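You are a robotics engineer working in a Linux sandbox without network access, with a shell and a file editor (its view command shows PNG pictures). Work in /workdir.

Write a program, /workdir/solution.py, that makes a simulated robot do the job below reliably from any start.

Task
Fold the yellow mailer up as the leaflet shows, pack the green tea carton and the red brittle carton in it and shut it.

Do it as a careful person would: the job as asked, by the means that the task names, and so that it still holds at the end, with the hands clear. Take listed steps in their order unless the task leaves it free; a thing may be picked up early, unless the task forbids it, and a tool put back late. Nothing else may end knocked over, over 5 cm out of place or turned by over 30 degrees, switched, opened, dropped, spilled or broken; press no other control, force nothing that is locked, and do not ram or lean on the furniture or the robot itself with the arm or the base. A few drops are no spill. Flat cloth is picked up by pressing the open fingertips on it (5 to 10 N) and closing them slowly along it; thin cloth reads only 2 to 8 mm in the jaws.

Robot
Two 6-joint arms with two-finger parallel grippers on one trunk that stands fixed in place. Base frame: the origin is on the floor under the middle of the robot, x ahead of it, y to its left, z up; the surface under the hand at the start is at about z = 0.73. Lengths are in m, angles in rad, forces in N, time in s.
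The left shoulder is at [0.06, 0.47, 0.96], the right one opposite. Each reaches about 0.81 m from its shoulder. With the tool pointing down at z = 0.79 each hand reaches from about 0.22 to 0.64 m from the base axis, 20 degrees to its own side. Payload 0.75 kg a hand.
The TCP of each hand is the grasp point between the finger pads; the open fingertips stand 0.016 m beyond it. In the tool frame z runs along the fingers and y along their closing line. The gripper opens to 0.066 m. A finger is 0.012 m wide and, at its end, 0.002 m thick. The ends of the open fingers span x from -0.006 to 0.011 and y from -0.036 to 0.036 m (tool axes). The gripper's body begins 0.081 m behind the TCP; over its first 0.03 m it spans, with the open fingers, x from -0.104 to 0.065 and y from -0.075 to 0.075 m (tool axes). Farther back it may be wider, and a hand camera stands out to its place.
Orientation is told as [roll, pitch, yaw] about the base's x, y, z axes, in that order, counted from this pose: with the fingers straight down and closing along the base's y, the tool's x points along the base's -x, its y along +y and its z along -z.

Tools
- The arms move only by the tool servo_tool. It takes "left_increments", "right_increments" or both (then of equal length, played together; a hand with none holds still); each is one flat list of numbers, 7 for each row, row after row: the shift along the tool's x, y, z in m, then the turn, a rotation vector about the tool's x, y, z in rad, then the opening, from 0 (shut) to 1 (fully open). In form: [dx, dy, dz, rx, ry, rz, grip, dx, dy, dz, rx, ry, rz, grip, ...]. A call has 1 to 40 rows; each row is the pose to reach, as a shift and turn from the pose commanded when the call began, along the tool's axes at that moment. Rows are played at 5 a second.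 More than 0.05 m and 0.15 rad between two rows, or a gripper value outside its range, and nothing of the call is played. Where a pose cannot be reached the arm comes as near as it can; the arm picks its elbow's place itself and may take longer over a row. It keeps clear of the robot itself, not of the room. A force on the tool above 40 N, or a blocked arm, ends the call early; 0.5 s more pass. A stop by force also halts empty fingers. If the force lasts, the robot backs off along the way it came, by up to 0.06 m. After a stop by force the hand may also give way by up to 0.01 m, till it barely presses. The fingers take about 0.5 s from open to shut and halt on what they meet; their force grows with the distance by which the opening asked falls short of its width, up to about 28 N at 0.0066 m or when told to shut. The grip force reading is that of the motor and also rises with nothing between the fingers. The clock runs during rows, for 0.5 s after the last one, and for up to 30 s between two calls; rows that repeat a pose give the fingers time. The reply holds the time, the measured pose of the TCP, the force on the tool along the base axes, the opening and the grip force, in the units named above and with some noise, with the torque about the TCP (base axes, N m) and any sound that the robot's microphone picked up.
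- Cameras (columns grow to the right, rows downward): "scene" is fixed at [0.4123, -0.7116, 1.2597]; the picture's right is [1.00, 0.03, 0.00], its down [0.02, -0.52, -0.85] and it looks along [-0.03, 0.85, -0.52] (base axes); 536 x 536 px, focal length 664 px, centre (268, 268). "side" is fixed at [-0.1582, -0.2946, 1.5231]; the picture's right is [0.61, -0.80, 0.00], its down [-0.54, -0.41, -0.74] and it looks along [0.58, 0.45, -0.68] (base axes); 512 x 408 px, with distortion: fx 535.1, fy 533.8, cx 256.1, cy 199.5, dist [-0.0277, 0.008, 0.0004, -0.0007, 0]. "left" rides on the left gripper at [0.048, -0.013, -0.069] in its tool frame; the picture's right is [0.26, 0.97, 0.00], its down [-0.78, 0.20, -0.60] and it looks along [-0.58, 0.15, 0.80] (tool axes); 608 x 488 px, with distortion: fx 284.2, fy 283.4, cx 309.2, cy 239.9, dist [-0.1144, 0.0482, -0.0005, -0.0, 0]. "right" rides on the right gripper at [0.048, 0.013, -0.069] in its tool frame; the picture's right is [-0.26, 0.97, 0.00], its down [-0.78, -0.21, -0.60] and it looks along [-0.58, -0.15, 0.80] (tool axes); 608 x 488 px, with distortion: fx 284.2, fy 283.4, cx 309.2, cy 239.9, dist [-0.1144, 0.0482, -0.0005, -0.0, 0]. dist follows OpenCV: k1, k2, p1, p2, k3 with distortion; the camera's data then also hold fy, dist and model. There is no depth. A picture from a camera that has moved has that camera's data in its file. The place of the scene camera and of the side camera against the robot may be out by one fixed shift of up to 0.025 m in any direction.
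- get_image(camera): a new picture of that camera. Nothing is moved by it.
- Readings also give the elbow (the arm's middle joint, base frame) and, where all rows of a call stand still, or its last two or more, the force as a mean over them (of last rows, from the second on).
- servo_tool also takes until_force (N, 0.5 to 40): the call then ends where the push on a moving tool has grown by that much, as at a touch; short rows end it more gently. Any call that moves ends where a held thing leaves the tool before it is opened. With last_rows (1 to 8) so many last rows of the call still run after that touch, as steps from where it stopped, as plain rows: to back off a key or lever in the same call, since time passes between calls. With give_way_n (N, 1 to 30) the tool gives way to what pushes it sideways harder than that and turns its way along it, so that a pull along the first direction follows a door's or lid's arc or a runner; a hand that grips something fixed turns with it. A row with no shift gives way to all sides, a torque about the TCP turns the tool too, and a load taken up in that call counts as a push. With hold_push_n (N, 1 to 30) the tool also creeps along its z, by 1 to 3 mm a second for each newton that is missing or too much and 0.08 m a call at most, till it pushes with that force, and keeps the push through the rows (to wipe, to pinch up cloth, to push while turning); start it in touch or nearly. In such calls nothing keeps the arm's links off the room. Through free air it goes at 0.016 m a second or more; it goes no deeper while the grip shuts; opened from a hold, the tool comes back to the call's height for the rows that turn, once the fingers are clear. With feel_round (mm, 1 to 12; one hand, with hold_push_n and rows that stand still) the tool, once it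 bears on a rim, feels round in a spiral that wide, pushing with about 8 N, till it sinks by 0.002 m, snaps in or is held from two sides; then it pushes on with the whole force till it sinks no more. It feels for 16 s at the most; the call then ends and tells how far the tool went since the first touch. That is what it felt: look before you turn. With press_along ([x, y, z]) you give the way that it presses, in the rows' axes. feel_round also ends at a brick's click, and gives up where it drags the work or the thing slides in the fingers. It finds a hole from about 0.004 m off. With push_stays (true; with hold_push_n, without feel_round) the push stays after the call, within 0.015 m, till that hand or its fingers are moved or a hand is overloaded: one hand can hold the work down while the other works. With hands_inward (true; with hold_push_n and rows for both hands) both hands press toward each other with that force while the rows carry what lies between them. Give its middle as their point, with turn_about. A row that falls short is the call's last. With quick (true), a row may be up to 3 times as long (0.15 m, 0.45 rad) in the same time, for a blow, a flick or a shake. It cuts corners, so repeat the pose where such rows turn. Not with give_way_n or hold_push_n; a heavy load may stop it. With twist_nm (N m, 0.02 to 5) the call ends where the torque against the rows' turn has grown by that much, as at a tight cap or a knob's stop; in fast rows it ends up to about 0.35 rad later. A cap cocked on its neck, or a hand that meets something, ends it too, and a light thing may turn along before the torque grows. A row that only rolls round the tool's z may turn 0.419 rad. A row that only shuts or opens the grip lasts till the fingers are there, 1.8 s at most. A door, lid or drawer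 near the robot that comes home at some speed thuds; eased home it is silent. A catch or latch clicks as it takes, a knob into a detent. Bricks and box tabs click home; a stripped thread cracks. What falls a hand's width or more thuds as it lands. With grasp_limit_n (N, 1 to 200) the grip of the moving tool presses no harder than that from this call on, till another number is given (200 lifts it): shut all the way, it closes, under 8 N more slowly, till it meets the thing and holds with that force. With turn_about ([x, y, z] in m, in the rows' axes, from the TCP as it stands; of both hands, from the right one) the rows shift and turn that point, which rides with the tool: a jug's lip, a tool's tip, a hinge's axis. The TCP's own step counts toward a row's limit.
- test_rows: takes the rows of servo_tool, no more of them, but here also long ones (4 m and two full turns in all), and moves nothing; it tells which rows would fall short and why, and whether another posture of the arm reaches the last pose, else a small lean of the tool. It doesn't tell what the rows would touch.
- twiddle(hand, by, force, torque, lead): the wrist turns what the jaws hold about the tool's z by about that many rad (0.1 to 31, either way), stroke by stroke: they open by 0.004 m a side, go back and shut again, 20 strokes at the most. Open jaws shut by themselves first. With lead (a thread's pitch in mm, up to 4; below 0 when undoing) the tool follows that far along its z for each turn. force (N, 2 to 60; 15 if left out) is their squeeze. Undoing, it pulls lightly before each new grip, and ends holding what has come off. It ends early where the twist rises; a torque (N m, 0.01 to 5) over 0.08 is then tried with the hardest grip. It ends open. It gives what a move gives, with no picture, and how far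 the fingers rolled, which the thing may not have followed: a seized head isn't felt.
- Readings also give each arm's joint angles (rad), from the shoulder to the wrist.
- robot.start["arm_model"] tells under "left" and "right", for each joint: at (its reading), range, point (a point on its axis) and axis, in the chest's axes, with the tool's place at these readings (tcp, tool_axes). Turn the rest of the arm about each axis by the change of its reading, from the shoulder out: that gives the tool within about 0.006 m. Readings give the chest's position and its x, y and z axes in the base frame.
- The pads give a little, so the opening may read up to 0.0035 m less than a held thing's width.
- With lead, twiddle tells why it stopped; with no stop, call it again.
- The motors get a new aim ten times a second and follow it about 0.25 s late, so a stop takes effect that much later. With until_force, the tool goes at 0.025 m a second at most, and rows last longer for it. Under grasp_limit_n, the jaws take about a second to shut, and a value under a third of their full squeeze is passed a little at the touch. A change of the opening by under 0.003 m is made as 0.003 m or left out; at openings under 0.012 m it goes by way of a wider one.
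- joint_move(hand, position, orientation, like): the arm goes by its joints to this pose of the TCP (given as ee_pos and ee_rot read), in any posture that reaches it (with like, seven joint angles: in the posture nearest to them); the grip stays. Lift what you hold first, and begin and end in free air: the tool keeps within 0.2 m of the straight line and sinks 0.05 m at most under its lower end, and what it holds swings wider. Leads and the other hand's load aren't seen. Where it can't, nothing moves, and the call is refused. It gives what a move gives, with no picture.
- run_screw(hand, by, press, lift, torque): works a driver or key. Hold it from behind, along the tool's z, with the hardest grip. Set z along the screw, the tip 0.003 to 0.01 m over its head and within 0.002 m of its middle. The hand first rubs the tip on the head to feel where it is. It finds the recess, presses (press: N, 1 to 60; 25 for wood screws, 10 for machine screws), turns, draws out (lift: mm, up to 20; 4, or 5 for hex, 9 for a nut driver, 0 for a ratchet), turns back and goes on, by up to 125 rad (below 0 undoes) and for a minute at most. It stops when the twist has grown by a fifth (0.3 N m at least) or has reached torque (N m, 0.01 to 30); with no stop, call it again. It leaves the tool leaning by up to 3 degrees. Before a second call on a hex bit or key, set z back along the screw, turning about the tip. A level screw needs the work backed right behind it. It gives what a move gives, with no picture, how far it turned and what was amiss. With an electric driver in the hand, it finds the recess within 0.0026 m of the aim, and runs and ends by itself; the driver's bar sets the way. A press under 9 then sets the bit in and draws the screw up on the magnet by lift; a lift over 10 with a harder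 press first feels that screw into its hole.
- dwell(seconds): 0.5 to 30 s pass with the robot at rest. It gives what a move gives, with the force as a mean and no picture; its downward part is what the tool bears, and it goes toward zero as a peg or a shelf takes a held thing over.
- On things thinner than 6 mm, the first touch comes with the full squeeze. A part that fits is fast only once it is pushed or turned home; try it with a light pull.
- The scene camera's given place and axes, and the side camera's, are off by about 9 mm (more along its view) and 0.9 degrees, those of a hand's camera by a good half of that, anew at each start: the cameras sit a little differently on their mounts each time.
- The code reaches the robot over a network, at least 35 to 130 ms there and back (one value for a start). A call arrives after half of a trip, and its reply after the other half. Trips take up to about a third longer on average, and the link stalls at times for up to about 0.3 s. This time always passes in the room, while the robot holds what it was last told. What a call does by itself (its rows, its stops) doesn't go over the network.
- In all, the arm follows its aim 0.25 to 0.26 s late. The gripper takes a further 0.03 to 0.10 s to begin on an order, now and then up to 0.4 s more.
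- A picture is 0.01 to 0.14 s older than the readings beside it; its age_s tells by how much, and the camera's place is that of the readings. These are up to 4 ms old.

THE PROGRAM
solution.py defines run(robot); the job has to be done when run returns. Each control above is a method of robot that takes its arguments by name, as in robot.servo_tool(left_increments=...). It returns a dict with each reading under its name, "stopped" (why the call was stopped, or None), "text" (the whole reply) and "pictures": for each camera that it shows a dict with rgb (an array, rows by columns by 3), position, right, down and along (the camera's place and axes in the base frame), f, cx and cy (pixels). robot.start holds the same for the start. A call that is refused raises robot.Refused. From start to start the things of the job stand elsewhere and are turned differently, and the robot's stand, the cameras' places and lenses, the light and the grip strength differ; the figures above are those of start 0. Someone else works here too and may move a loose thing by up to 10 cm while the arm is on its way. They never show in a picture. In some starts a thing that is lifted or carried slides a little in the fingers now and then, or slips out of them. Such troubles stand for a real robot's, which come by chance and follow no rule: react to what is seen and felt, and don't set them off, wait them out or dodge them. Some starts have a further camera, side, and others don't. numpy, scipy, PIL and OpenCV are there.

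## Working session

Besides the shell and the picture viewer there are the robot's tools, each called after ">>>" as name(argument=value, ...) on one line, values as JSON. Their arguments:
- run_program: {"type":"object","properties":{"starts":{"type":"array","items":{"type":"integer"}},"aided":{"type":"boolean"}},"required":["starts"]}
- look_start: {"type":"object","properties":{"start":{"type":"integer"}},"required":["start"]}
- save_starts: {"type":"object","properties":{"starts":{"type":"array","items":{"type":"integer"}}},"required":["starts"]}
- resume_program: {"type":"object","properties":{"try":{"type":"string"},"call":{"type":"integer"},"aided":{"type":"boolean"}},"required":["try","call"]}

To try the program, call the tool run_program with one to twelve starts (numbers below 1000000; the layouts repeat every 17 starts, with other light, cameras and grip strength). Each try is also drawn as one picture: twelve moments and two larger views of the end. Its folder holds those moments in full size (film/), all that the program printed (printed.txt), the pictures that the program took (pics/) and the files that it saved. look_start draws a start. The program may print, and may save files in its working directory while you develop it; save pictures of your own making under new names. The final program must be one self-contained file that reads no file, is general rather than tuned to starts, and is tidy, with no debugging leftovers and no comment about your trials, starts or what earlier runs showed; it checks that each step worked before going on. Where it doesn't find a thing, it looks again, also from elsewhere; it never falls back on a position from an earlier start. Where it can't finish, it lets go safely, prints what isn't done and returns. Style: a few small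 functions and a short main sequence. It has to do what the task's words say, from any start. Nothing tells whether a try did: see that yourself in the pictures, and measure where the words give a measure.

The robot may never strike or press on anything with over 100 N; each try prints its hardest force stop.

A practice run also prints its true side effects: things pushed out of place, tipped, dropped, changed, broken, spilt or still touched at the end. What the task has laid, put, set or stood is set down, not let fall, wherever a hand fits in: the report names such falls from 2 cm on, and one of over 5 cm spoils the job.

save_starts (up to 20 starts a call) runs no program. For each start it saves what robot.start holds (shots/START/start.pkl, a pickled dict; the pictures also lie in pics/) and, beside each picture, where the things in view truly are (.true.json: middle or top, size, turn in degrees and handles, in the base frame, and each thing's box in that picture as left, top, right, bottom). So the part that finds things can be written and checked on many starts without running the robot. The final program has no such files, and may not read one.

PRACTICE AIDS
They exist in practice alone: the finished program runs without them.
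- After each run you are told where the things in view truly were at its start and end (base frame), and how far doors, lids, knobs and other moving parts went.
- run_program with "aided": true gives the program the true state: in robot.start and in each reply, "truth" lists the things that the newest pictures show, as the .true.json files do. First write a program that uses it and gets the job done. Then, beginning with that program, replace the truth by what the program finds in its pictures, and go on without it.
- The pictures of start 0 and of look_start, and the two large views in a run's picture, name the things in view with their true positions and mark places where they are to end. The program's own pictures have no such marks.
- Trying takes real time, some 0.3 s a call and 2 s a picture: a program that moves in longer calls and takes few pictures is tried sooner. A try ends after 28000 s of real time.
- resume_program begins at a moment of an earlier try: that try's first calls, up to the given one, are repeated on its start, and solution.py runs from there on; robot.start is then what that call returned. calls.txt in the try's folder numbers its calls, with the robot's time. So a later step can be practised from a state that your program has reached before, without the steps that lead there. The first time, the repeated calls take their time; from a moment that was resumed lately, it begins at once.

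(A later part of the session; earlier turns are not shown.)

```bash
cd /workdir && ls && cat mkp && cat p/x21.py && cat p/dev.py && wc -l p/*.py
```

```text
__pycache__
an1.py
an10.py
an11.py
an12.py
an13.py
an14.py
an15.py
an16.py
an17.py
an2.py
an3.py
an4.py
an5.py
an6.py
an7.py
an8.py
an9.py
bak
build.py
clear.py
ed.py
final.py
flat.py
geo.py
last
lg
lib.py
mk
mkp
mont.py
old
ov
p
pics
rep.py
replay.py
runs
shots
sim.py
solution.py
src
start0
sv.py
t1.py
t2.py
t3.py
t4.py
t5.py
t6.py
t7.py
t8.py
tour.pkl
v
#!/bin/bash
cd /workdir; cat p/[a-w]_*.py p/dev.py "$@" > solution.py; python3 -m py_compile solution.py; date
def H(): 'hits' in globals() and hits()
def go(cell, first=0, last=99):
    CELL[:] = [cell]
    for number, (name, step, loose) in list(enumerate(STEPS))[first:last]:
        print('##', number, name, flush=True)
        try: persist(cell, step, loose)
        except Trouble: print('NOT DONE', name); return
        H(); keep(cell, f's{number+1}')
        if 'save' in globals(): save(f's{number+1}')
    print('DONE'); cell.robot.dwell(seconds=5); peek(cell, 'scene')
def run(robot):
    quiet(); go(Cell(Spy(robot)))
# ---- development helpers
import pickle, time, os
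np.set_printoptions(precision=3, suppress=True, linewidth=200)
CELL = []
class Spy:
    "counts calls and logs pictures"
    def __init__(s, robot, n=0): s.r = robot; s.start = robot.start; s.Refused = robot.Refused; s.n = n; s.known = {}; s.pics = []; s.note(robot.start); s.t0 = time.time()
    def note(s, r):
        s.fresh = [t['name'] for t in r.get('truth', [])]
        for t in r.get('truth', []): s.known[t['name']] = t
    def __getattr__(s, k):
        def f(**kw):
            r = getattr(s.r, k)(**kw); s.n += 1; s.note(r)
            if k == 'servo_tool' and CELL and 'dump' not in dir(type(s.r)):
                pickle.dump((s.n, r['t'], r['stopped'], {h: dict(goal=a.goal, lead=a.lead, push=a.push, command=a.command, offsets=a.offsets, moved=h + '_increments' in kw, **{q: r[h + '_' + q] for q in ('joint angles', 'ee_pos', 'ee_rot', 'contact_force', 'moment', 'width')}) for h, a in CELL[0].arms.items()}), open('track.pkl', 'ab'))
            if k == 'get_image': s.pics = (s.pics + [(kw['camera'], r['pictures'][kw['camera']])])[-4:]
            extra = [l for l in r['text'].split('\n') if l and not l.startswith(('t:', 'left_', 'right_', 'chest', 'left joints', 'right joints'))]
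            if extra and k != 'get_image': print('TEXT', s.n, extra)
            return r
        return f
def I(v): return ','.join(str(round(x)) for x in v)
def short(n): return ''.join(w[0] for w in n.split()).upper() if ' ' in n else n
def use_truth(cell, place=True):
    K = cell.robot.known; m = K['yellow mailer']
    if place: cell.place = on_table(*m['centre'][:2], m['yaw'] + 90)
    for n in CREASES:
        if 'yellow mailer ' + n in K: cell.angles[n] = K['yellow mailer ' + n]['now']
SAID = {}
def say(cell, label='', side=None):
    K = cell.robot.known; m = K.get('yellow mailer'); s = ''
    if side:
        a = cell.arms[side]; t = [.003, 0, .016]; p = apply(inv(cell.place) @ a.where(), t)*1000
        s = f"err {I(p - apply(inv(cell.place) @ a.forward(a.goal), t)*1000)} w{a.width*1000:.0f} F {I(cell.reply[side+'_contact_force'])}"
    ang = ' '.join(f"{short(n)}{'' if 'yellow mailer '+n in cell.robot.fresh else '?'} {K['yellow mailer '+n]['now']:.{int(abs(K['yellow mailer '+n]['now']) < 10)}f}" for n in CREASES if 'yellow mailer '+n in K and abs(K['yellow mailer '+n]['now'] - SAID.get(n, 0)) > 1.9 and not SAID.update({n: K['yellow mailer '+n]['now']}))
    print(cell.robot.n, f"t{cell.reply['t']:.0f}", label, s, m and f"| {I(np.array(m['centre'][:2])*1000)} {m['yaw']+90:.0f}{' tilt %.0f' % m['tilt'] if m['tilt'] > .5 else ''} |", ang, flush=True)
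def keep(cell, name):
    if 'dump' in dir(type(cell.robot.r)): return
    d = {k: v for k, v in cell.__dict__.items() if k not in ('robot', 'arms')}
    pickle.dump((d, {h: a.__dict__ for h, a in cell.arms.items()}, cell.robot.n, cell.robot.known), open(name + '.state', 'wb')); print('STATE', name, 'at call', cell.robot.n)
def back(robot, path):
    d, arms, n, known = pickle.load(open(path, 'rb')); cell = Cell.__new__(Cell); cell.__dict__.update(d); cell.arms = {}
    for h in arms: cell.arms[h] = Arm.__new__(Arm); cell.arms[h].__dict__.update(arms[h])
    cell.robot = Spy(robot, n); cell.robot.known = {**known, **cell.robot.known}
    return cell


def from_old(robot, path, n):
    d = pickle.load(open(path, 'rb')); st = pickle.load(open(f'/workdir/shots/{n}/start.pkl', 'rb'))
    class R: start = st
    cell = Cell(R); cell.robot = Spy(robot, d['n']); cell.reply = d['last']; cell.robot.note(d['last'])
    for h, a in cell.arms.items():
        a.read(d['last']); a.offsets = d['off'][h]; a.mount = d['mount'][h]; a.command = d['cmd'][h]; a.goal = a.solve(a.command, a.joints)[0] + a.offsets; a.grip = d['grip'][h]
    cell.place = d['M']; return cell
def peek(cell, *cams, label='peek'):
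    for c in cams: cell.robot.get_image(camera=c)
    say(cell, label)
def logged(cell, views, loose, found):
    K = cell.robot.known; m = K.get('yellow mailer'); T = {n: K['yellow mailer '+n]['now'] for n in CREASES if 'yellow mailer '+n in K}
    pics = [(c, {**p, 'rgb': cv2.imencode('.png', p['rgb'])[1]}) for c, p in cell.robot.pics[-len(views):]]
    pickle.dump(dict(pics=pics, frames=[v.frame for v in views], doubts=[v.doubt[[0, 3]] for v in views], place=cell.place, angles=cell.angles, loose=loose, truth=T, m=m, found=tuple(found[:5])), open('/tmp/survey.pkl' if 'dump' in dir(type(cell.robot.r)) else f'survey{cell.robot.n:03d}.pkl', 'wb'))
    ang = ' '.join(f"{short(n)} {a:.0f}" + (f"({T[n]:.0f})" if n in T and abs(T[n]-a) > 2.5 else '') for n, a in found.angles.items() if abs(T.get(n, a) - a) > 3.5 or abs(a - cell.angles[n]) > 3.5)
    p = np.r_[found.place[:2, 3]*1000, heading(found.place)]
    print(cell.robot.n, f'  SEE {found.score:.0f} {found.share:.2f}', I(p), 'moved', I(p - np.r_[cell.place[:2, 3]*1000, heading(cell.place)]), m and f"vs {I(p - np.r_[np.array(m['centre'][:2])*1000, m['yaw']+90])}", ang, flush=True)
def quiet():
    import sys
    if 'sim' not in sys.modules: sys.stdout = open('log.txt', 'w', buffering=1)
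def margin(cell, side, keys):
    "smallest joint margin along the keys, or None"
    arm = cell.arms[side]
    try: rows = arm.route([keys[0]._replace(step=None)] + keys[1:]); n = len(arm.route([keys[0]._replace(step=None)]))
    except Trouble: return None
    J = np.array([r[0] for r in rows[n-1:]]); m = np.minimum(J - arm.limits[0], arm.limits[1] - J).min(0)
    return f'{m.min():.2f}j{m.argmin()}'
def sayc(cell, carton, place):
    t = cell.robot.known.get(carton.name)
    print('    ', carton.name[:3], I(place[:3, 3]*1000), round(heading(place)), t and f"true {I(np.array(t['centre'])*1000)} {t['yaw']:.0f} tilt {t['tilt']:.0f}")
def contacts():
    import mujoco
    m, d = r.m, r.d; f = np.zeros(6); out = {}
    for i, (a, b) in enumerate(d.contact.geom):
        mujoco.mj_contactForce(m, d, i, f); k = m.geom(a).name + '/' + m.geom(b).name
        o = out.setdefault(k, [0, 0]); o[0] += f[0]; o[1] = o[1] + f[0]*apply(inv(cell.place), d.contact.pos[i])*1000
    print('   C', '; '.join(f"{'/'.join(short(n) if n in PANELS else n[:12] for n in k.split('/'))} {v[0]:.1f} @{I(v[1]/v[0])}" for k, v in out.items() if v[0] > .3 and not k.endswith('carton')))
def ghost(cell, side, k):
    "worst force that joint friction can feign at a pose, and joints"
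    arm = cell.arms[side]
    try: q = arm.posture(k.pose)
    except Trouble: return 'X'
    A = np.linalg.inv(arm.chain(q)[1].T)[:3] * STIFFNESS * PLAY
    return f"{max(np.linalg.norm(A @ s) for s in product((1, -1), repeat=6)):.0f}N[{I(q*57.3)}]"
def dry(cell, step, *args):
    "plans a step without moving: smallest joint margin, least elbow bend and wrist bend of each arm"
    import copy
    c = copy.copy(cell); c.arms = copy.deepcopy(cell.arms); c.angles = dict(cell.angles); J = {s: [] for s in SIDES}
    def move(carrying=False, options=None, **keys):
        for side, way in keys.items():
            for k in way:
                rows = c.arms[side].route([k]); c.arms[side].increments(rows)
                J[side] += [r[0] for r in (rows if k.step else rows[-1:])]
    c.move = move; g = globals(); old = g['say'], g['survey']; g['say'] = g['survey'] = lambda *a, **k: None
    try: step(c, *args)
    except Trouble as e: return 'X' + str(e)[4]
    finally: g['say'], g['survey'] = old
    out = []; dry.J = J
    for s, q in J.items():
        if q: q = np.array(q); m = np.minimum(q - c.arms[s].limits[0], c.arms[s].limits[1] - q).min(0); G = max(np.linalg.norm(np.array(list(product((1, -1), repeat=6))) @ (np.linalg.inv(c.arms[s].chain(j)[1].T)[:3] * STIFFNESS * PLAY).T, axis=1).max() for j in q[::3]); out.append(f'{s[0]}{m.min()*57.3:.0f}j{m.argmin()} {G:.0f}N')
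    return ' '.join(out)
def note(*a): print('    ', *a, flush=True)
def noteb(cell, view, carton, area): note('in box', f'{area / carton.size[0] / carton.size[1]:.2f}')
   132 p/a_geom.py
   158 p/b_arm.py
   287 p/c_see.py
   179 p/d_cell.py
   109 p/dev.py
   125 p/e_moves.py
   281 p/f_fold.py
   172 p/g_pack.py
   181 p/h_shut.py
    70 p/m_main.py
    24 p/x1.py
    22 p/x10.py
    21 p/x11.py
    35 p/x12.py
    52 p/x13.py
     7 p/x14.py
    28 p/x15.py
    17 p/x16.py
    29 p/x17.py
    26 p/x18.py
     2 p/x19.py
    17 p/x2.py
    13 p/x20.py
    12 p/x21.py
     2 p/x22.py
    19 p/x23.py
    20 p/x24.py
    22 p/x3.py
    31 p/x4.py
    20 p/x5.py
    36 p/x6.py
    32 p/x7.py
     7 p/x8.py
     9 p/x9.py
  2197 total
```

```bash
cd /workdir && cat build.py && python3 build.py && python3 -m py_compile final.py && wc final.py
```

```text
import glob, re, sys
s=''.join(open(f).read() for f in sorted(glob.glob('/workdir/p/[a-w]_*.py')))
s=re.sub(r"; (say|sayc|note|noteb|logged)\(.*\)$", "", s, flags=re.M)
s=re.sub(r"note\('(drag|located)'.*?\); ", "", s)
assert not re.search(r"\b(say|sayc|note|noteb|logged|I)\(", s)
open(sys.argv[1] if len(sys.argv)>1 else '/workdir/final.py','w').write(s)
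L=s.split('\n'); print(len(L),'lines; over 120:',sum(len(l)>120 for l in L),'over 130:',sum(len(l)>130 for l in L))
1586 lines; over 120: 0 over 130: 0
 1585 10163 80990 final.py
```

```bash
cd /workdir && (timeout 900 python3 rep.py p/x21.py "new(9, mu=.8, kc=.018); cell.place=None; go(cell, 0, 13)" > /tmp/smoke1.txt 2>&1 &) ; sed -n 1,560p final.py
```

```text
"""Folds the yellow mailer, packs the two cartons in it and shuts it.

The mailer's frame has its origin under the middle of the floor panel, x toward the lid and y to
the left. Places on the mailer are given in mm and degrees for its left half and mirrored for the right.
"""
import re
from collections import namedtuple
from contextlib import suppress
from copy import copy
from functools import partial
from itertools import product

import cv2
import numpy as np
from scipy.optimize import least_squares
from scipy.spatial.transform import Rotation

TABLE = 0.73
BOARD = 2.6
OPENING = 0.066
SIDES = {'left': 1, 'right': -1}
OTHER = {'left': 'right', 'right': 'left'}


class Trouble(Exception):
    """A step did not work out."""


def check(condition, complaint):
    if not condition:
        raise Trouble(complaint)


# ---------------------------------------------------------------- geometry

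def exp(vector):
    return cv2.Rodrigues(np.asarray(vector, float))[0]


def log(matrix):
    return Rotation.from_matrix(matrix).as_rotvec()


def pose(place=(0, 0, 0), turn=np.eye(3)):
    result = np.eye(4)
    result[:3, :3], result[:3, 3] = turn, place
    return result


def inv(frame):
    return pose(-frame[:3, :3].T @ frame[:3, 3], frame[:3, :3].T)


def apply(frame, points):
    return np.asarray(points) @ frame[:3, :3].T + frame[:3, 3]


def gap(a, b):
    """Shift and turn that lead from pose b to pose a."""
    return np.r_[a[:3, 3] - b[:3, 3], log(a[:3, :3] @ b[:3, :3].T)]


def moved(frame, change):
    return pose(frame[:3, 3] + change[:3], exp(change[3:]) @ frame[:3, :3])


def unit(vectors):
    return vectors / (np.linalg.norm(vectors, axis=-1, keepdims=True) + 1e-12)


def about(axis, degrees, point=(0, 0, 0)):
    """The turn about an axis through a point (mm)."""
    turn, point = exp(np.radians(degrees) * np.asarray(axis)), np.asarray(point) / 1000
    return pose(point - turn @ point, turn)


def on_table(x, y, degrees):
    return pose([x, y, TABLE], exp([0, 0, np.radians(degrees)]))


def heading(frame):
    return np.degrees(np.arctan2(frame[1, 0], frame[0, 0]))


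# ---------------------------------------------------------------- the mailer

Panel = namedtuple('Panel', 'parent hinge axis outline')


def both_halves(half):
    return half + [(x, -y) for x, y in reversed(half)]


def make_panels():
    panels = {
        'floor': Panel(None, None, None, both_halves([(-56.5, 93.2), (56.5, 93.2)])),
        'front wall': Panel('floor', (-56.5, 0), (0, 1, 0), both_halves(
            [(-110.5, 0.1), (-112, 5.3), (-115.8, 9.1), (-121, 10.5), (-121, 90), (-56.5, 90)])),
        'back wall': Panel('floor', (56.5, 0), (0, -1, 0), both_halves([(56.5, 90), (121.5, 90)])),
        'lid': Panel('back wall', (121.5, 0), (0, -1, 0), both_halves([(121.5, 82), (231.4, 82)])),
        'tuck flap': Panel('lid', (231.4, 0), (0, -1, 0), both_halves(
            [(231.4, 77.5), (269, 77.5), (279.5, 74.7), (287.2, 67), (290, 56.5)]))}
    ear = [(60, 90), (60, 138), (63, 142), (104, 142), (117, 117), (119, 90)]
    inner = [(-53.8, 165), (-51, 228.4), (-40, 228.4), (-38.5, 231), (-21, 231), (-19.5, 228.4)]
    inner += [(-x, y) for x, y in reversed(inner)]
    for side, sign in SIDES.items():
        for name, parent, outline in (
                ('front ear', 'front wall', [(-x, y) for x, y in reversed(ear)]),
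                ('back ear', 'back wall', ear),
                ('outer wall', 'floor', [(-57.5, 93.2), (-57.5, 158.3), (57.5, 158.3), (57.5, 93.2)]),
                ('wall top', side + ' outer wall', [(-53.8, 158.3), (-53.8, 165), (53.8, 165), (53.8, 158.3)]),
                ('inner wall', side + ' wall top', inner),
                ('lid wing', 'lid', [(124.6, 82), (127.5, 95), (134.6, 108), (147.8, 122), (170, 138),
                                     (205, 138), (224, 82)])):
            outline = [(x, sign * y) for x, y in outline][::sign]
            panels[f'{side} {name}'] = Panel(parent, (0, outline[0][1]), (sign, 0, 0), outline)
    return panels


PANELS = make_panels()
CREASES = list(PANELS)[1:]


def panel_frames(place, angles):
    """For each panel, the frame that takes points of the flat blank to where they are now."""
    frames = {'floor': place}
    for name in CREASES:
        parent, hinge, axis, _ = PANELS[name]
        frames[name] = frames[parent] @ about(axis, angles.get(name, 0), (*hinge, BOARD / 2))
    return frames


# ---------------------------------------------------------------- the arms

JOINTS = [0, 1, 3, 4, 5, 6]
STIFFNESS = np.array([100, 265, 227, 40, 80, 20.])
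PLAY = np.array([.004, .012, .009, .0055, .003, .007])
SAG = np.array([0, .04, .031, .112, .062, 0])
POINTING_DOWN = np.diag([-1., 1., -1.])

Key = namedtuple('Key', 'pose grip push step')


def camera_pose(picture):
    axes = np.array([picture['right'], picture['down'], picture['along']]).T
    return pose(picture['position'], Rotation.from_matrix(axes).as_matrix())


class Arm:
    """One arm's kinematics, its calibration and what it was last told."""

    def __init__(self, start, side):
        model, chest = start['arm_model'][side], np.array(start['chest position'])
        self.side = side
        self.home = np.array(model['at'])[JOINTS]
        self.limits = np.array(model['range'])[JOINTS].T + [[0.02], [-0.02]]
        self.points = np.array(model['point'])[JOINTS] + chest
        self.axes = unit(np.array(model['axis'])[JOINTS])
        self.tool = pose(model['tcp'] + chest, Rotation.from_matrix(np.array(model['tool_axes']).T).as_matrix())
        self.offsets = np.zeros(6)
        self.grip = min(1., start[side + '_width'] / OPENING)
        self.read(start)
        self.restart()
        self.mount = self.stated_mount = inv(self.reading) @ camera_pose(start['pictures'][side])

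    def read(self, reply):
        turn = Rotation.from_euler('xyz', reply[self.side + '_ee_rot']).as_matrix() @ POINTING_DOWN
        self.reading = pose(reply[self.side + '_ee_pos'], turn)
        self.joints = self.solve(self.reading, np.array(reply[self.side + '_joint angles'])[JOINTS], 0.1)[0]
        self.width = reply[self.side + '_width']

    def restart(self):
        """At the start and after a stop the measured pose is the commanded one, and the robot allows for the sag."""
        self.command, self.goal = self.reading, self.joints + self.offsets
        self.lead, self.push = np.zeros(6), np.zeros(3)
        self.allowance = self.strain(self.joints, self.push)

    def chain(self, joints):
        """The tool's pose and the Jacobian."""
        frame, points, axes = np.eye(4), [], []
        for point, axis, angle in zip(self.points, self.axes, joints - self.home):
            points.append(apply(frame, point))
            axes.append(frame[:3, :3] @ axis)
            turn = exp(axis * angle)
            frame = frame @ pose(point - turn @ point, turn)
        frame = frame @ self.tool
        return frame, np.r_[np.cross(axes, frame[:3, 3] - points).T, np.transpose(axes)]

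    def forward(self, joints):
        return self.chain(joints)[0]

    def solve(self, target, joints, slack=0.):
        """The joints for a pose, near the given ones, and whether they reach it."""
        for _ in range(50):
            frame, jacobian = self.chain(joints)
            miss = gap(target, frame)
            if np.abs(miss).max() < 1e-5:
                return joints, True
            change = np.linalg.solve(jacobian.T @ jacobian + 1e-5 * np.eye(6), jacobian.T @ miss)
            joints = joints + change * min(1, 0.3 / np.abs(change).max())
            joints = np.clip(joints, self.limits[0] - slack, self.limits[1] + slack)
        return joints, False

    def posture(self, target):
        """Joints for a pose with the wrist bent down, whatever the present ones are."""
        for swing, roll in product((0, SIDES[self.side] * 1.2), (0, 2, -2)):
            joints, reached = self.solve(target, np.array([0.9, 0.5, 1.2, swing, 1.2, roll]))
            if reached and abs(joints[3]) < 2.2 and joints[4] > -0.3:
                return joints
        raise Trouble(f'the {self.side} hand cannot reach {target[:3, 3].round(3)}')

    def reaches(self, target):
        with suppress(Trouble):
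            return np.abs(self.posture(target) - self.limits).min() > 0.08
        return False

    def where(self):
        return self.forward(self.joints + self.offsets)

    def route(self, keys):
        """Rows (joints, grip, push) through the keys: straight, or by the joints for a key with no step."""
        rows, joints, grip, push = [], self.goal, self.grip, self.push
        for key in keys:
            begin = self.forward(joints)
            if key.step is None:
                way = [joints, self.posture(key.pose)]
            else:
                way, change = [joints], gap(key.pose, begin)
                sizes = np.linalg.norm([change[:3] / key.step, change[3:] / 0.12, (key.push - push) / 8], axis=1)
                count = max(1, int(np.ceil(sizes.max())))
                for part in np.outer(np.arange(1, count + 1) / count, change):
                    reached, found = self.solve(moved(begin, part), way[-1])
                    check(found, f'the {self.side} hand cannot reach {key.pose[:3, 3].round(3)}')
                    way.append(reached)
            way = [row for a, b in zip(way, way[1:]) for row in self.between(a, b)]
            for part, row in zip(np.arange(1, len(way) + 1) / len(way), way):
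                rows.append((row, grip + part * (key.grip - grip), push + part * (key.push - push)))
            joints, grip, push = rows[-1]
        return rows

    def between(self, a, b):
        """Evenly spaced joints from a to b, close enough for the rows' limits."""
        for count in range(max(1, int(np.abs(b - a).max() / 0.2)), 200):
            way = np.linspace(a, b, count + 1)
            poses = [self.forward(joints) for joints in way]
            steps = np.array([gap(p, q) for p, q in zip(poses, poses[1:])])
            if np.all(np.linalg.norm(steps.reshape(-1, 2, 3), axis=2) < (0.038, 0.125)):
                break
        return list(way[1:])

    def rejoin(self, rows):
        """The rows, with a way to the first one from where the arm has stopped."""
        return [(joints, *rows[0][1:]) for joints in self.between(self.goal, rows[0][0])] + rows[1:]

    def strain(self, joints, push):
        """How far the joints give way under the arm's weight and a push."""
        frame, jacobian = self.chain(joints)
        levers = jacobian[2] + np.cross(0.09 * frame[:3, 2], jacobian[3:].T)[:, 2]
        return SAG * levers + push @ jacobian[:3] / STIFFNESS

    def aim(self):
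        """The pose to command for the goal, led on for the joints' friction and strain."""
        return self.forward(self.goal - self.offsets + self.lead + self.strain(self.goal, self.push) - self.allowance)

    def increments(self, rows):
        """The rows as servo_tool takes them."""
        numbers, origin = [], inv(self.command)
        for joints, self.grip, self.push in rows:
            self.lead = np.clip(self.lead + 3 * (joints - self.goal), -PLAY, PLAY)
            self.goal = joints
            change = gap(self.aim(), self.command)
            excess = np.linalg.norm([change[:3] / 0.048, change[3:] / 0.145], axis=1).max()
            self.command = moved(self.command, change / max(1, excess))
            step = origin @ self.command
            numbers += [*step[:3, 3], *log(step[:3, :3]), np.clip(self.grip, 0, 1)]
        return [float(number) for number in numbers]


def key(side, frame, tip, toward, lean, spin=0, grip=0., finger=0, push=(0, 0, 0), step=12):
    """A pose of the hand with a fingertip at a place (mm) in a frame; mirrored for the right side.

    The fingers point down, leaning toward an azimuth. With spin 0 or 180 the jaws lie in the plane of
    the lean, and finger is 1 for the lower tip, -1 for the upper one and 0 for the middle between them.
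    """
    mirror = np.diag([1, SIDES[side], 1])
    slant = about((0, 0, 1), toward - 90) @ about((1, 0, 0), lean)
    turn = slant[:3, :3] @ POINTING_DOWN @ exp([0, 0, np.radians(spin)])
    point = np.array([0.003, -finger * np.cos(np.radians(spin)) * (grip * OPENING / 2 + 0.0005), 0.016])
    local = pose(mirror @ (np.array(tip) / 1000 - turn @ point), mirror @ turn @ mirror)
    return Key(frame @ local, grip, frame[:3, :3] @ mirror @ push, step and step / 1000)


# ---------------------------------------------------------------- seeing the mailer

NAMES = list(PANELS)
Edges = namedtuple('Edges', 'panel points outward joins')
Fit = namedtuple('Fit', 'score share place angles cameras information')


def lineage(name):
    return lineage(PANELS[name].parent) + [name] if name else []


def sides_of(outline):
    """Start, end and outward normal of each side of an outline."""
    starts = np.array(outline, float)
    ends = np.roll(starts, -1, axis=0)
    turning = np.sign(np.sum(starts[:, 0] * ends[:, 1] - starts[:, 1] * ends[:, 0]))
    return starts, ends, unit(ends - starts)[:, ::-1] * (turning, -turning)


def make_edges(spacing=4):
    """Points along the panels' outlines and the floor's slots, with the panel that each is joined to."""
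    slots = [[(a * 18, b * 84.3), (a * 41.3, b * 84.3), (a * 41.3, b * 89.2), (a * 18, b * 89.2)]
             for a in (1, -1) for b in (1, -1)]
    loops = [(index, panel.outline, 1) for index, panel in enumerate(PANELS.values())]
    loops += [(0, slot, -1) for slot in slots]
    found = []
    for index, outline, sign in loops:
        for start, end, normal in zip(*sides_of(outline)):
            count = int(np.linalg.norm(end - start) / spacing)
            for point in start + np.outer((np.arange(count) + 0.5) / max(count, 1), end - start):
                beyond = [other for other, panel in enumerate(PANELS.values())
                          if cv2.pointPolygonTest(np.float32(panel.outline), tuple(point + 0.7 * normal), False) > 0]
                joins = -2 if sign < 0 else beyond[0] if beyond else -1
                found.append((index, np.r_[point, BOARD / 2] / 1000, np.r_[sign * normal, 0], joins))
    return Edges(*map(np.array, zip(*found)))


EDGES = make_edges()
HULLS = [sides_of(cv2.convexHull(np.float32(panel.outline))[:, 0] / 1000) for panel in PANELS.values()]
HANGS_ON = np.array([[crease in lineage(name) for crease in CREASES] for name in NAMES])


def first_hit(frames, eye, points):
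    """Along the ray to each point: how far behind the point the first panel lies, and which it is."""
    parts = np.full((len(NAMES), len(points)), np.inf)
    for name, frame in frames.items():
        index = NAMES.index(name)
        starts, _, normals = HULLS[index]
        origin, rays = apply(inv(frame), eye), (points - eye) @ frame[:3, :3]
        part = (BOARD / 2000 - origin[2]) / (rays[:, 2] + 1e-12)
        spots = origin[:2] + part[:, None] * rays[:, :2]
        inside = (spots @ normals.T < np.sum(starts * normals, axis=1)).all(axis=1) & (part > 0)
        parts[index, inside] = part[inside]
    behind = (parts.min(axis=0) - 1) * np.linalg.norm(points - eye, axis=1)
    return behind, np.where(np.isfinite(behind), parts.argmin(axis=0), -3)


def disc(radius):
    return cv2.getStructuringElement(cv2.MORPH_ELLIPSE, (2 * radius + 1, 2 * radius + 1))


class View:
    """A picture, what its pixels show, the pose of its camera and the doubt in that pose."""

    def __init__(self, picture, frame, doubt):
        self.frame, self.doubt = frame, np.repeat(doubt, 3)
        self.focal = np.array([picture['f'], picture.get('fy', picture['f'])])
        self.centre, self.distortion = np.array([picture['cx'], picture['cy']]), picture.get('dist', [0] * 5)
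        rgb = np.float32(picture['rgb'])
        smooth = cv2.GaussianBlur(rgb, (0, 0), 1.2)
        self.light = smooth.sum(axis=2)
        self.red, self.green, self.blue = np.moveaxis(smooth, 2, 0) / (self.light + 12)
        self.yellow = (self.green - self.blue > 0.17) & (self.red > self.green - 0.06)
        grey = np.uint8((np.abs(self.red - self.blue) < 0.11) & (np.abs(self.red - self.green - 0.02) < 0.08))
        self.hidden = cv2.dilate(cv2.morphologyEx(grey, cv2.MORPH_OPEN, disc(5)), disc(4)) > 0
        self.votes = np.float32(2 * self.yellow - 1) * ~self.hidden
        yellowness = cv2.GaussianBlur(rgb[..., 1] - rgb[..., 2], (0, 0), 0.8)
        contrast = cv2.dilate(yellowness, disc(3)).clip(0) + 15
        weight = cv2.dilate(np.uint8(self.yellow), disc(2)) * ~self.hidden / contrast
        self.slopes = np.dstack([cv2.Sobel(yellowness, -1, *way) / 4 * weight for way in ((1, 0), (0, 1))])

    def project(self, points, frame=None):
        """Pixels of points in the base frame; far outside the picture for those not ahead of the camera."""
        local = apply(inv(self.frame if frame is None else frame), points)
        flat = local[..., :2] / np.maximum(local[..., 2:], 1e-4)
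        square = np.sum(flat ** 2, axis=-1, keepdims=True).clip(0, 4)
        k1, k2, p1, p2, _ = self.distortion
        flat = flat * (1 + k1 * square + k2 * square ** 2 + 2 * flat.clip(-2, 2) @ [[p2], [p1]]) + square * [p2, p1]
        return (flat * self.focal + self.centre).clip(-9000, 9000)

    def sample(self, image, pixels, outside=0):
        pixels = np.float32(pixels)
        return cv2.remap(np.float32(image) if image.dtype == bool else image, pixels.reshape(-1, *pixels.shape[-2:]),
                         None, cv2.INTER_LINEAR, borderValue=outside).reshape(*pixels.shape[:-1], *image.shape[2:])

    def cover(self, frames, camera):
        """The yellow area that the panels cover in the picture, less the other area (square cm)."""
        mask = np.zeros(self.votes.shape, np.uint8)
        for name, frame in frames.items():
            rim = EDGES.points[(EDGES.panel == NAMES.index(name)) & (EDGES.joins != -2)]
            cv2.fillPoly(mask, [np.int32(self.project(apply(frame, rim), camera).round())], 1)
        pixel = 100 * np.linalg.norm(frames['floor'][:3, 3] - camera[:3, 3]) / self.focal[0]
        return self.votes[mask > 0].sum() * pixel ** 2

    def outline(self, frames, camera):
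        """The mailer's edges that the camera should show: panel, place, outward direction and more."""
        eye = camera[:3, 3]
        edges = Edges(*(column[np.isin(EDGES.panel, [NAMES.index(name) for name in frames])] for column in EDGES))
        every = np.array([frames.get(name, np.zeros((4, 4))) for name in NAMES])
        stack = every[edges.panel]
        points = np.einsum('nij,nj->ni', stack[:, :3, :3], edges.points) + stack[:, :3, 3]
        outward, faces = np.einsum('nij,nj->ni', stack[:, :3, :3], edges.outward), stack[:, :3, 2]
        rays, along = unit(points - eye), np.cross(faces, outward)
        across, facing = unit(np.cross(along, rays)), np.sum(faces * rays, axis=1)
        across *= np.sign(np.sum(across * outward, axis=1))[:, None]
        behind, met = first_hit(frames, eye, points + 0.0035 * across)
        crease = edges.joins >= 0
        shown = (first_hit(frames, eye, points - 0.0015 * outward)[0] > -0.002) & (np.abs(facing) > 0.1)
        shown &= (edges.joins == -2) | (behind > 0.003)
        shown &= ~crease | (facing * np.sum(every[edges.joins, :3, 2] * rays, axis=1) < 0)
        points = points + BOARD / 2000 * np.where(crease[:, None], across, -np.sign(facing)[:, None] * faces)
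        either = (met >= 0) & (edges.joins != -2) & (crease | (np.sum(outward * rays, axis=1) > -0.2))
        shown &= self.sample(self.hidden, self.project(points, camera), 1) < 0.1
        return [column[shown] for column in (edges.panel, points, across, along, either)]

    def match(self, frames, camera, reach):
        """Seeks each edge within reach (m) in the picture.

        Gives the panels, the points, how the pixel miss changes as a point moves, the miss, the pixels
        per metre, each edge's weight and how clearly it was found.
        """
        panels, points, across, along, either = self.outline(frames, camera)
        if not len(points):
            return panels, points, points, *np.zeros((4, 0))
        pixels = self.project(points, camera)
        change = np.stack([self.project(points + step, camera) - pixels for step in np.eye(3) * 1e-4], axis=2) / 1e-4
        tangent = np.einsum('nij,nj->ni', change, along)
        normal = unit(tangent)[:, ::-1] * (1, -1)
        scale = np.einsum('ni,nij,nj->n', normal, change, across)
        normal, scale = normal * np.sign(scale)[:, None], np.abs(scale)
        window = np.clip(reach * scale, 1.5, 45)[:, None]
        steps = np.arange(-1.3 * window.max() - 1, 1.3 * window.max() + 1, 0.6)
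        slopes = self.sample(self.slopes, pixels[:, None] + steps[:, None] * normal[:, None])
        drop = -np.sum(slopes * normal[:, None], axis=2)
        parallel = (drop / (np.linalg.norm(slopes, axis=2) + 1e-6)) ** 6
        drop = np.where(either[:, None], np.abs(drop), drop.clip(0)) * parallel
        peaks = (drop >= np.roll(drop, 1, axis=1)) & (drop >= np.roll(drop, -1, axis=1))
        strength = np.clip((drop - 0.03) / np.where(either, 0.08, 0.2)[:, None], 0, 1)
        clear = peaks * strength * np.exp(-(steps / window) ** 2)
        best, rows = (clear * (1 + drop)).argmax(axis=1).clip(1, len(steps) - 2), np.arange(len(points))
        before, peak, after = (drop[rows, best + side] for side in (-1, 0, 1))
        miss = steps[best] + 0.3 * np.clip((before - after) / np.minimum(before - 2 * peak + after, -1e-6), -1, 1)
        weight = np.minimum(1, np.linalg.norm(tangent, axis=1) * 0.004 / 6)
        return panels, points, np.einsum('ni,nij->nj', normal, change), miss, scale, weight, clear[rows, best]


def rate(views, cameras, frames, reach):
    """How well the pictures bear out the mailer's edges, and the share of them that is found."""
    matches = [view.match(frames, camera, reach) for view, camera in zip(views, cameras)]
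    found, sought = sum(match[5] @ match[6] for match in matches), sum(match[5].sum() for match in matches)
    return found - 0.3 * sought, found / (sought + 5)


def fit(views, place, angles, doubt, reaches, unknown=()):
    """Fits the mailer's place, its creases and the cameras' poses to the edges in the views.

    The doubt is that of the place (6 numbers) and of the creases; panels on unknown creases are left out.
    """
    spread = np.concatenate([doubt] + [view.doubt for view in views])
    state, first = np.zeros(len(spread)), len(doubt)

    def model():
        bent = {name: angles[name] + np.degrees(change) for name, change in zip(CREASES, state[6:])}
        frames = panel_frames(moved(place, state[:6]), bent)
        cameras = [moved(view.frame, change) for view, change in zip(views, state[first:].reshape(-1, 6))]
        return bent, frames, {name: frames[name] for name in NAMES if not set(lineage(name)) & set(unknown)}, cameras
    for reach in reaches:
        _, frames, known, cameras = model()
        hinges = np.array([apply(frames[name], np.r_[PANELS[name].hinge, BOARD / 2] / 1000) for name in CREASES])
        axes = np.array([frames[name][:3, :3] @ PANELS[name].axis for name in CREASES])
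        blocks = []
        for index, (view, camera) in enumerate(zip(views, cameras)):
            panels, points, sense, miss, scale, weight, clear = view.match(known, camera, reach)
            rows = np.zeros((len(points), len(state)))
            rows[:, :6] = np.c_[sense, np.cross(points - frames['floor'][:3, 3], sense)]
            swings = np.cross(axes, points[:, None] - hinges)
            rows[:, 6:first] = np.einsum('ni,nci->nc', sense, swings) * HANGS_ON[panels]
            rows[:, first + 6 * index:][:, :6] = -np.c_[sense, np.cross(points - camera[:3, 3], sense)]
            noise = np.hypot(0.4, scale * reach / 4)
            blocks.append((rows / noise[:, None], miss / noise, weight * np.sqrt(clear) / 3))
        rows, misses, weights = (np.concatenate(column) for column in zip(*blocks))
        change = np.zeros(len(state))
        for _ in range(6):
            weighted = rows.T * weights / (1 + (misses - rows @ change) ** 2)
            information = weighted @ rows + np.diag(spread ** -2.)
            change = np.linalg.solve(information, weighted @ misses - state / spread ** 2)
        state += change
    bent, frames, known, cameras = model()
    score, share = rate(views, cameras, known, 0.002)
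    return Fit(score - np.sum((state / spread) ** 2) / 2, share, frames['floor'], bent, cameras, information)


def seek(views, angles):
    """The place on the table at which the mailer, folded as it is, covers the most yellow."""
    lattice = np.mgrid[-117:290:18, -225:226:18].reshape(2, -1).T
    points = []
    for name, frame in panel_frames(np.eye(4), angles).items():
        starts, _, normals = HULLS[NAMES.index(name)]
        inside = (lattice / 1000 @ normals.T < np.sum(starts * normals, axis=1)).all(axis=1)
        points += list(apply(frame, np.pad(lattice[inside] / 1000, ((0, 0), (0, 1)))))
    best = (0, 0.36, 0.14, 0)
    for shifts, turns in ((np.linspace(-0.18, 0.18, 19), np.arange(-90, 91, 10)),
                          (np.linspace(-0.02, 0.02, 9), np.arange(-10, 11, 2))):
        spots = np.array([(best[1] + x, best[2] + y, 0) for x in shifts for y in shifts])
        found = []
        for degrees in best[3] + turns:
            spread = spots[:, None] + apply(on_table(0, 0, degrees), points)
            cover = sum(view.sample(view.votes, view.project(spread)).mean(axis=1) for view in views)
            found.append((cover.max(), *spots[cover.argmax(), :2], degrees))
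        best = max(found)
    check(best[0] > 0.1, 'the mailer is not in sight')
    return on_table(*best[1:])


# ---------------------------------------------------------------- seeing the table and the cartons

GRID_STEP = 0.003
GRID = np.mgrid[0.1:0.85:GRID_STEP, -0.35:0.75:GRID_STEP].transpose(1, 2, 0)
Carton = namedtuple('Carton', 'name side size lean')
RED = Carton('red brittle carton', 'right', np.array([0.110, 0.042, 0.017]), 14)
GREEN = Carton('green tea carton', 'left', np.array([0.105, 0.044, 0.019]), 0)


def from_above(view, mask, height):
    """A mask of the picture, laid out over the grid at a height above the table."""
    return view.sample(mask, view.project(np.dstack([GRID, np.full(GRID.shape[:2], TABLE + height)]))) > 0.5


def carton_mask(view, carton):
    if carton.name == RED.name:
        mask = (view.red - view.green > 0.09) & (np.abs(view.green - view.blue) < 0.27 * (view.red - view.green))
    else:
        mask = (view.green - view.red > 0.075) & (view.green > view.blue)
    return cv2.morphologyEx(np.uint8(mask & (view.light > 45)), cv2.MORPH_OPEN, disc(1))


def carton_corners(carton, place):
    return apply(place, np.mgrid[-0.5:1, -0.5:1, 0:2].reshape(3, -1).T * carton.size)


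def fit_carton(view, carton, mask, place):
    """Fits the carton's silhouette to the patch of its colour. Gives the mean miss (m) and the place."""
    corners = view.project(carton_corners(carton, place))
    near = cv2.fillConvexPoly(np.zeros_like(mask), cv2.convexHull(np.int32(corners)), 1)
    count, labels = cv2.connectedComponents(mask)
    pixels = np.argwhere(np.isin(labels, np.unique(labels[(near & mask) > 0])))[:, ::-1]
    if len(pixels) < 40:
        return np.inf, place
    ways = np.array([(np.cos(turn), np.sin(turn)) for turn in np.linspace(0, 2 * np.pi, 48, endpoint=False)])
    outermost = pixels[(pixels @ ways.T).argmax(axis=0)]
    cut_off = view.sample(view.hidden, outermost + 3 * ways, 1) > 0.5
    scale = view.focal[0] / np.linalg.norm(place[:3, 3] - view.frame[:3, 3])

    def misses(change):
        model = view.project(carton_corners(carton, moved(place, np.r_[change[:2], 0, 0, 0, change[2]])))
        miss = (np.sum(outermost * ways, axis=1) + 0.5 - (model @ ways.T).max(axis=0)) / scale
        return np.where(cut_off, miss.clip(0), miss)
    change = least_squares(misses, np.zeros(3), x_scale=(1, 1, 20), loss='soft_l1', f_scale=0.001).x
```

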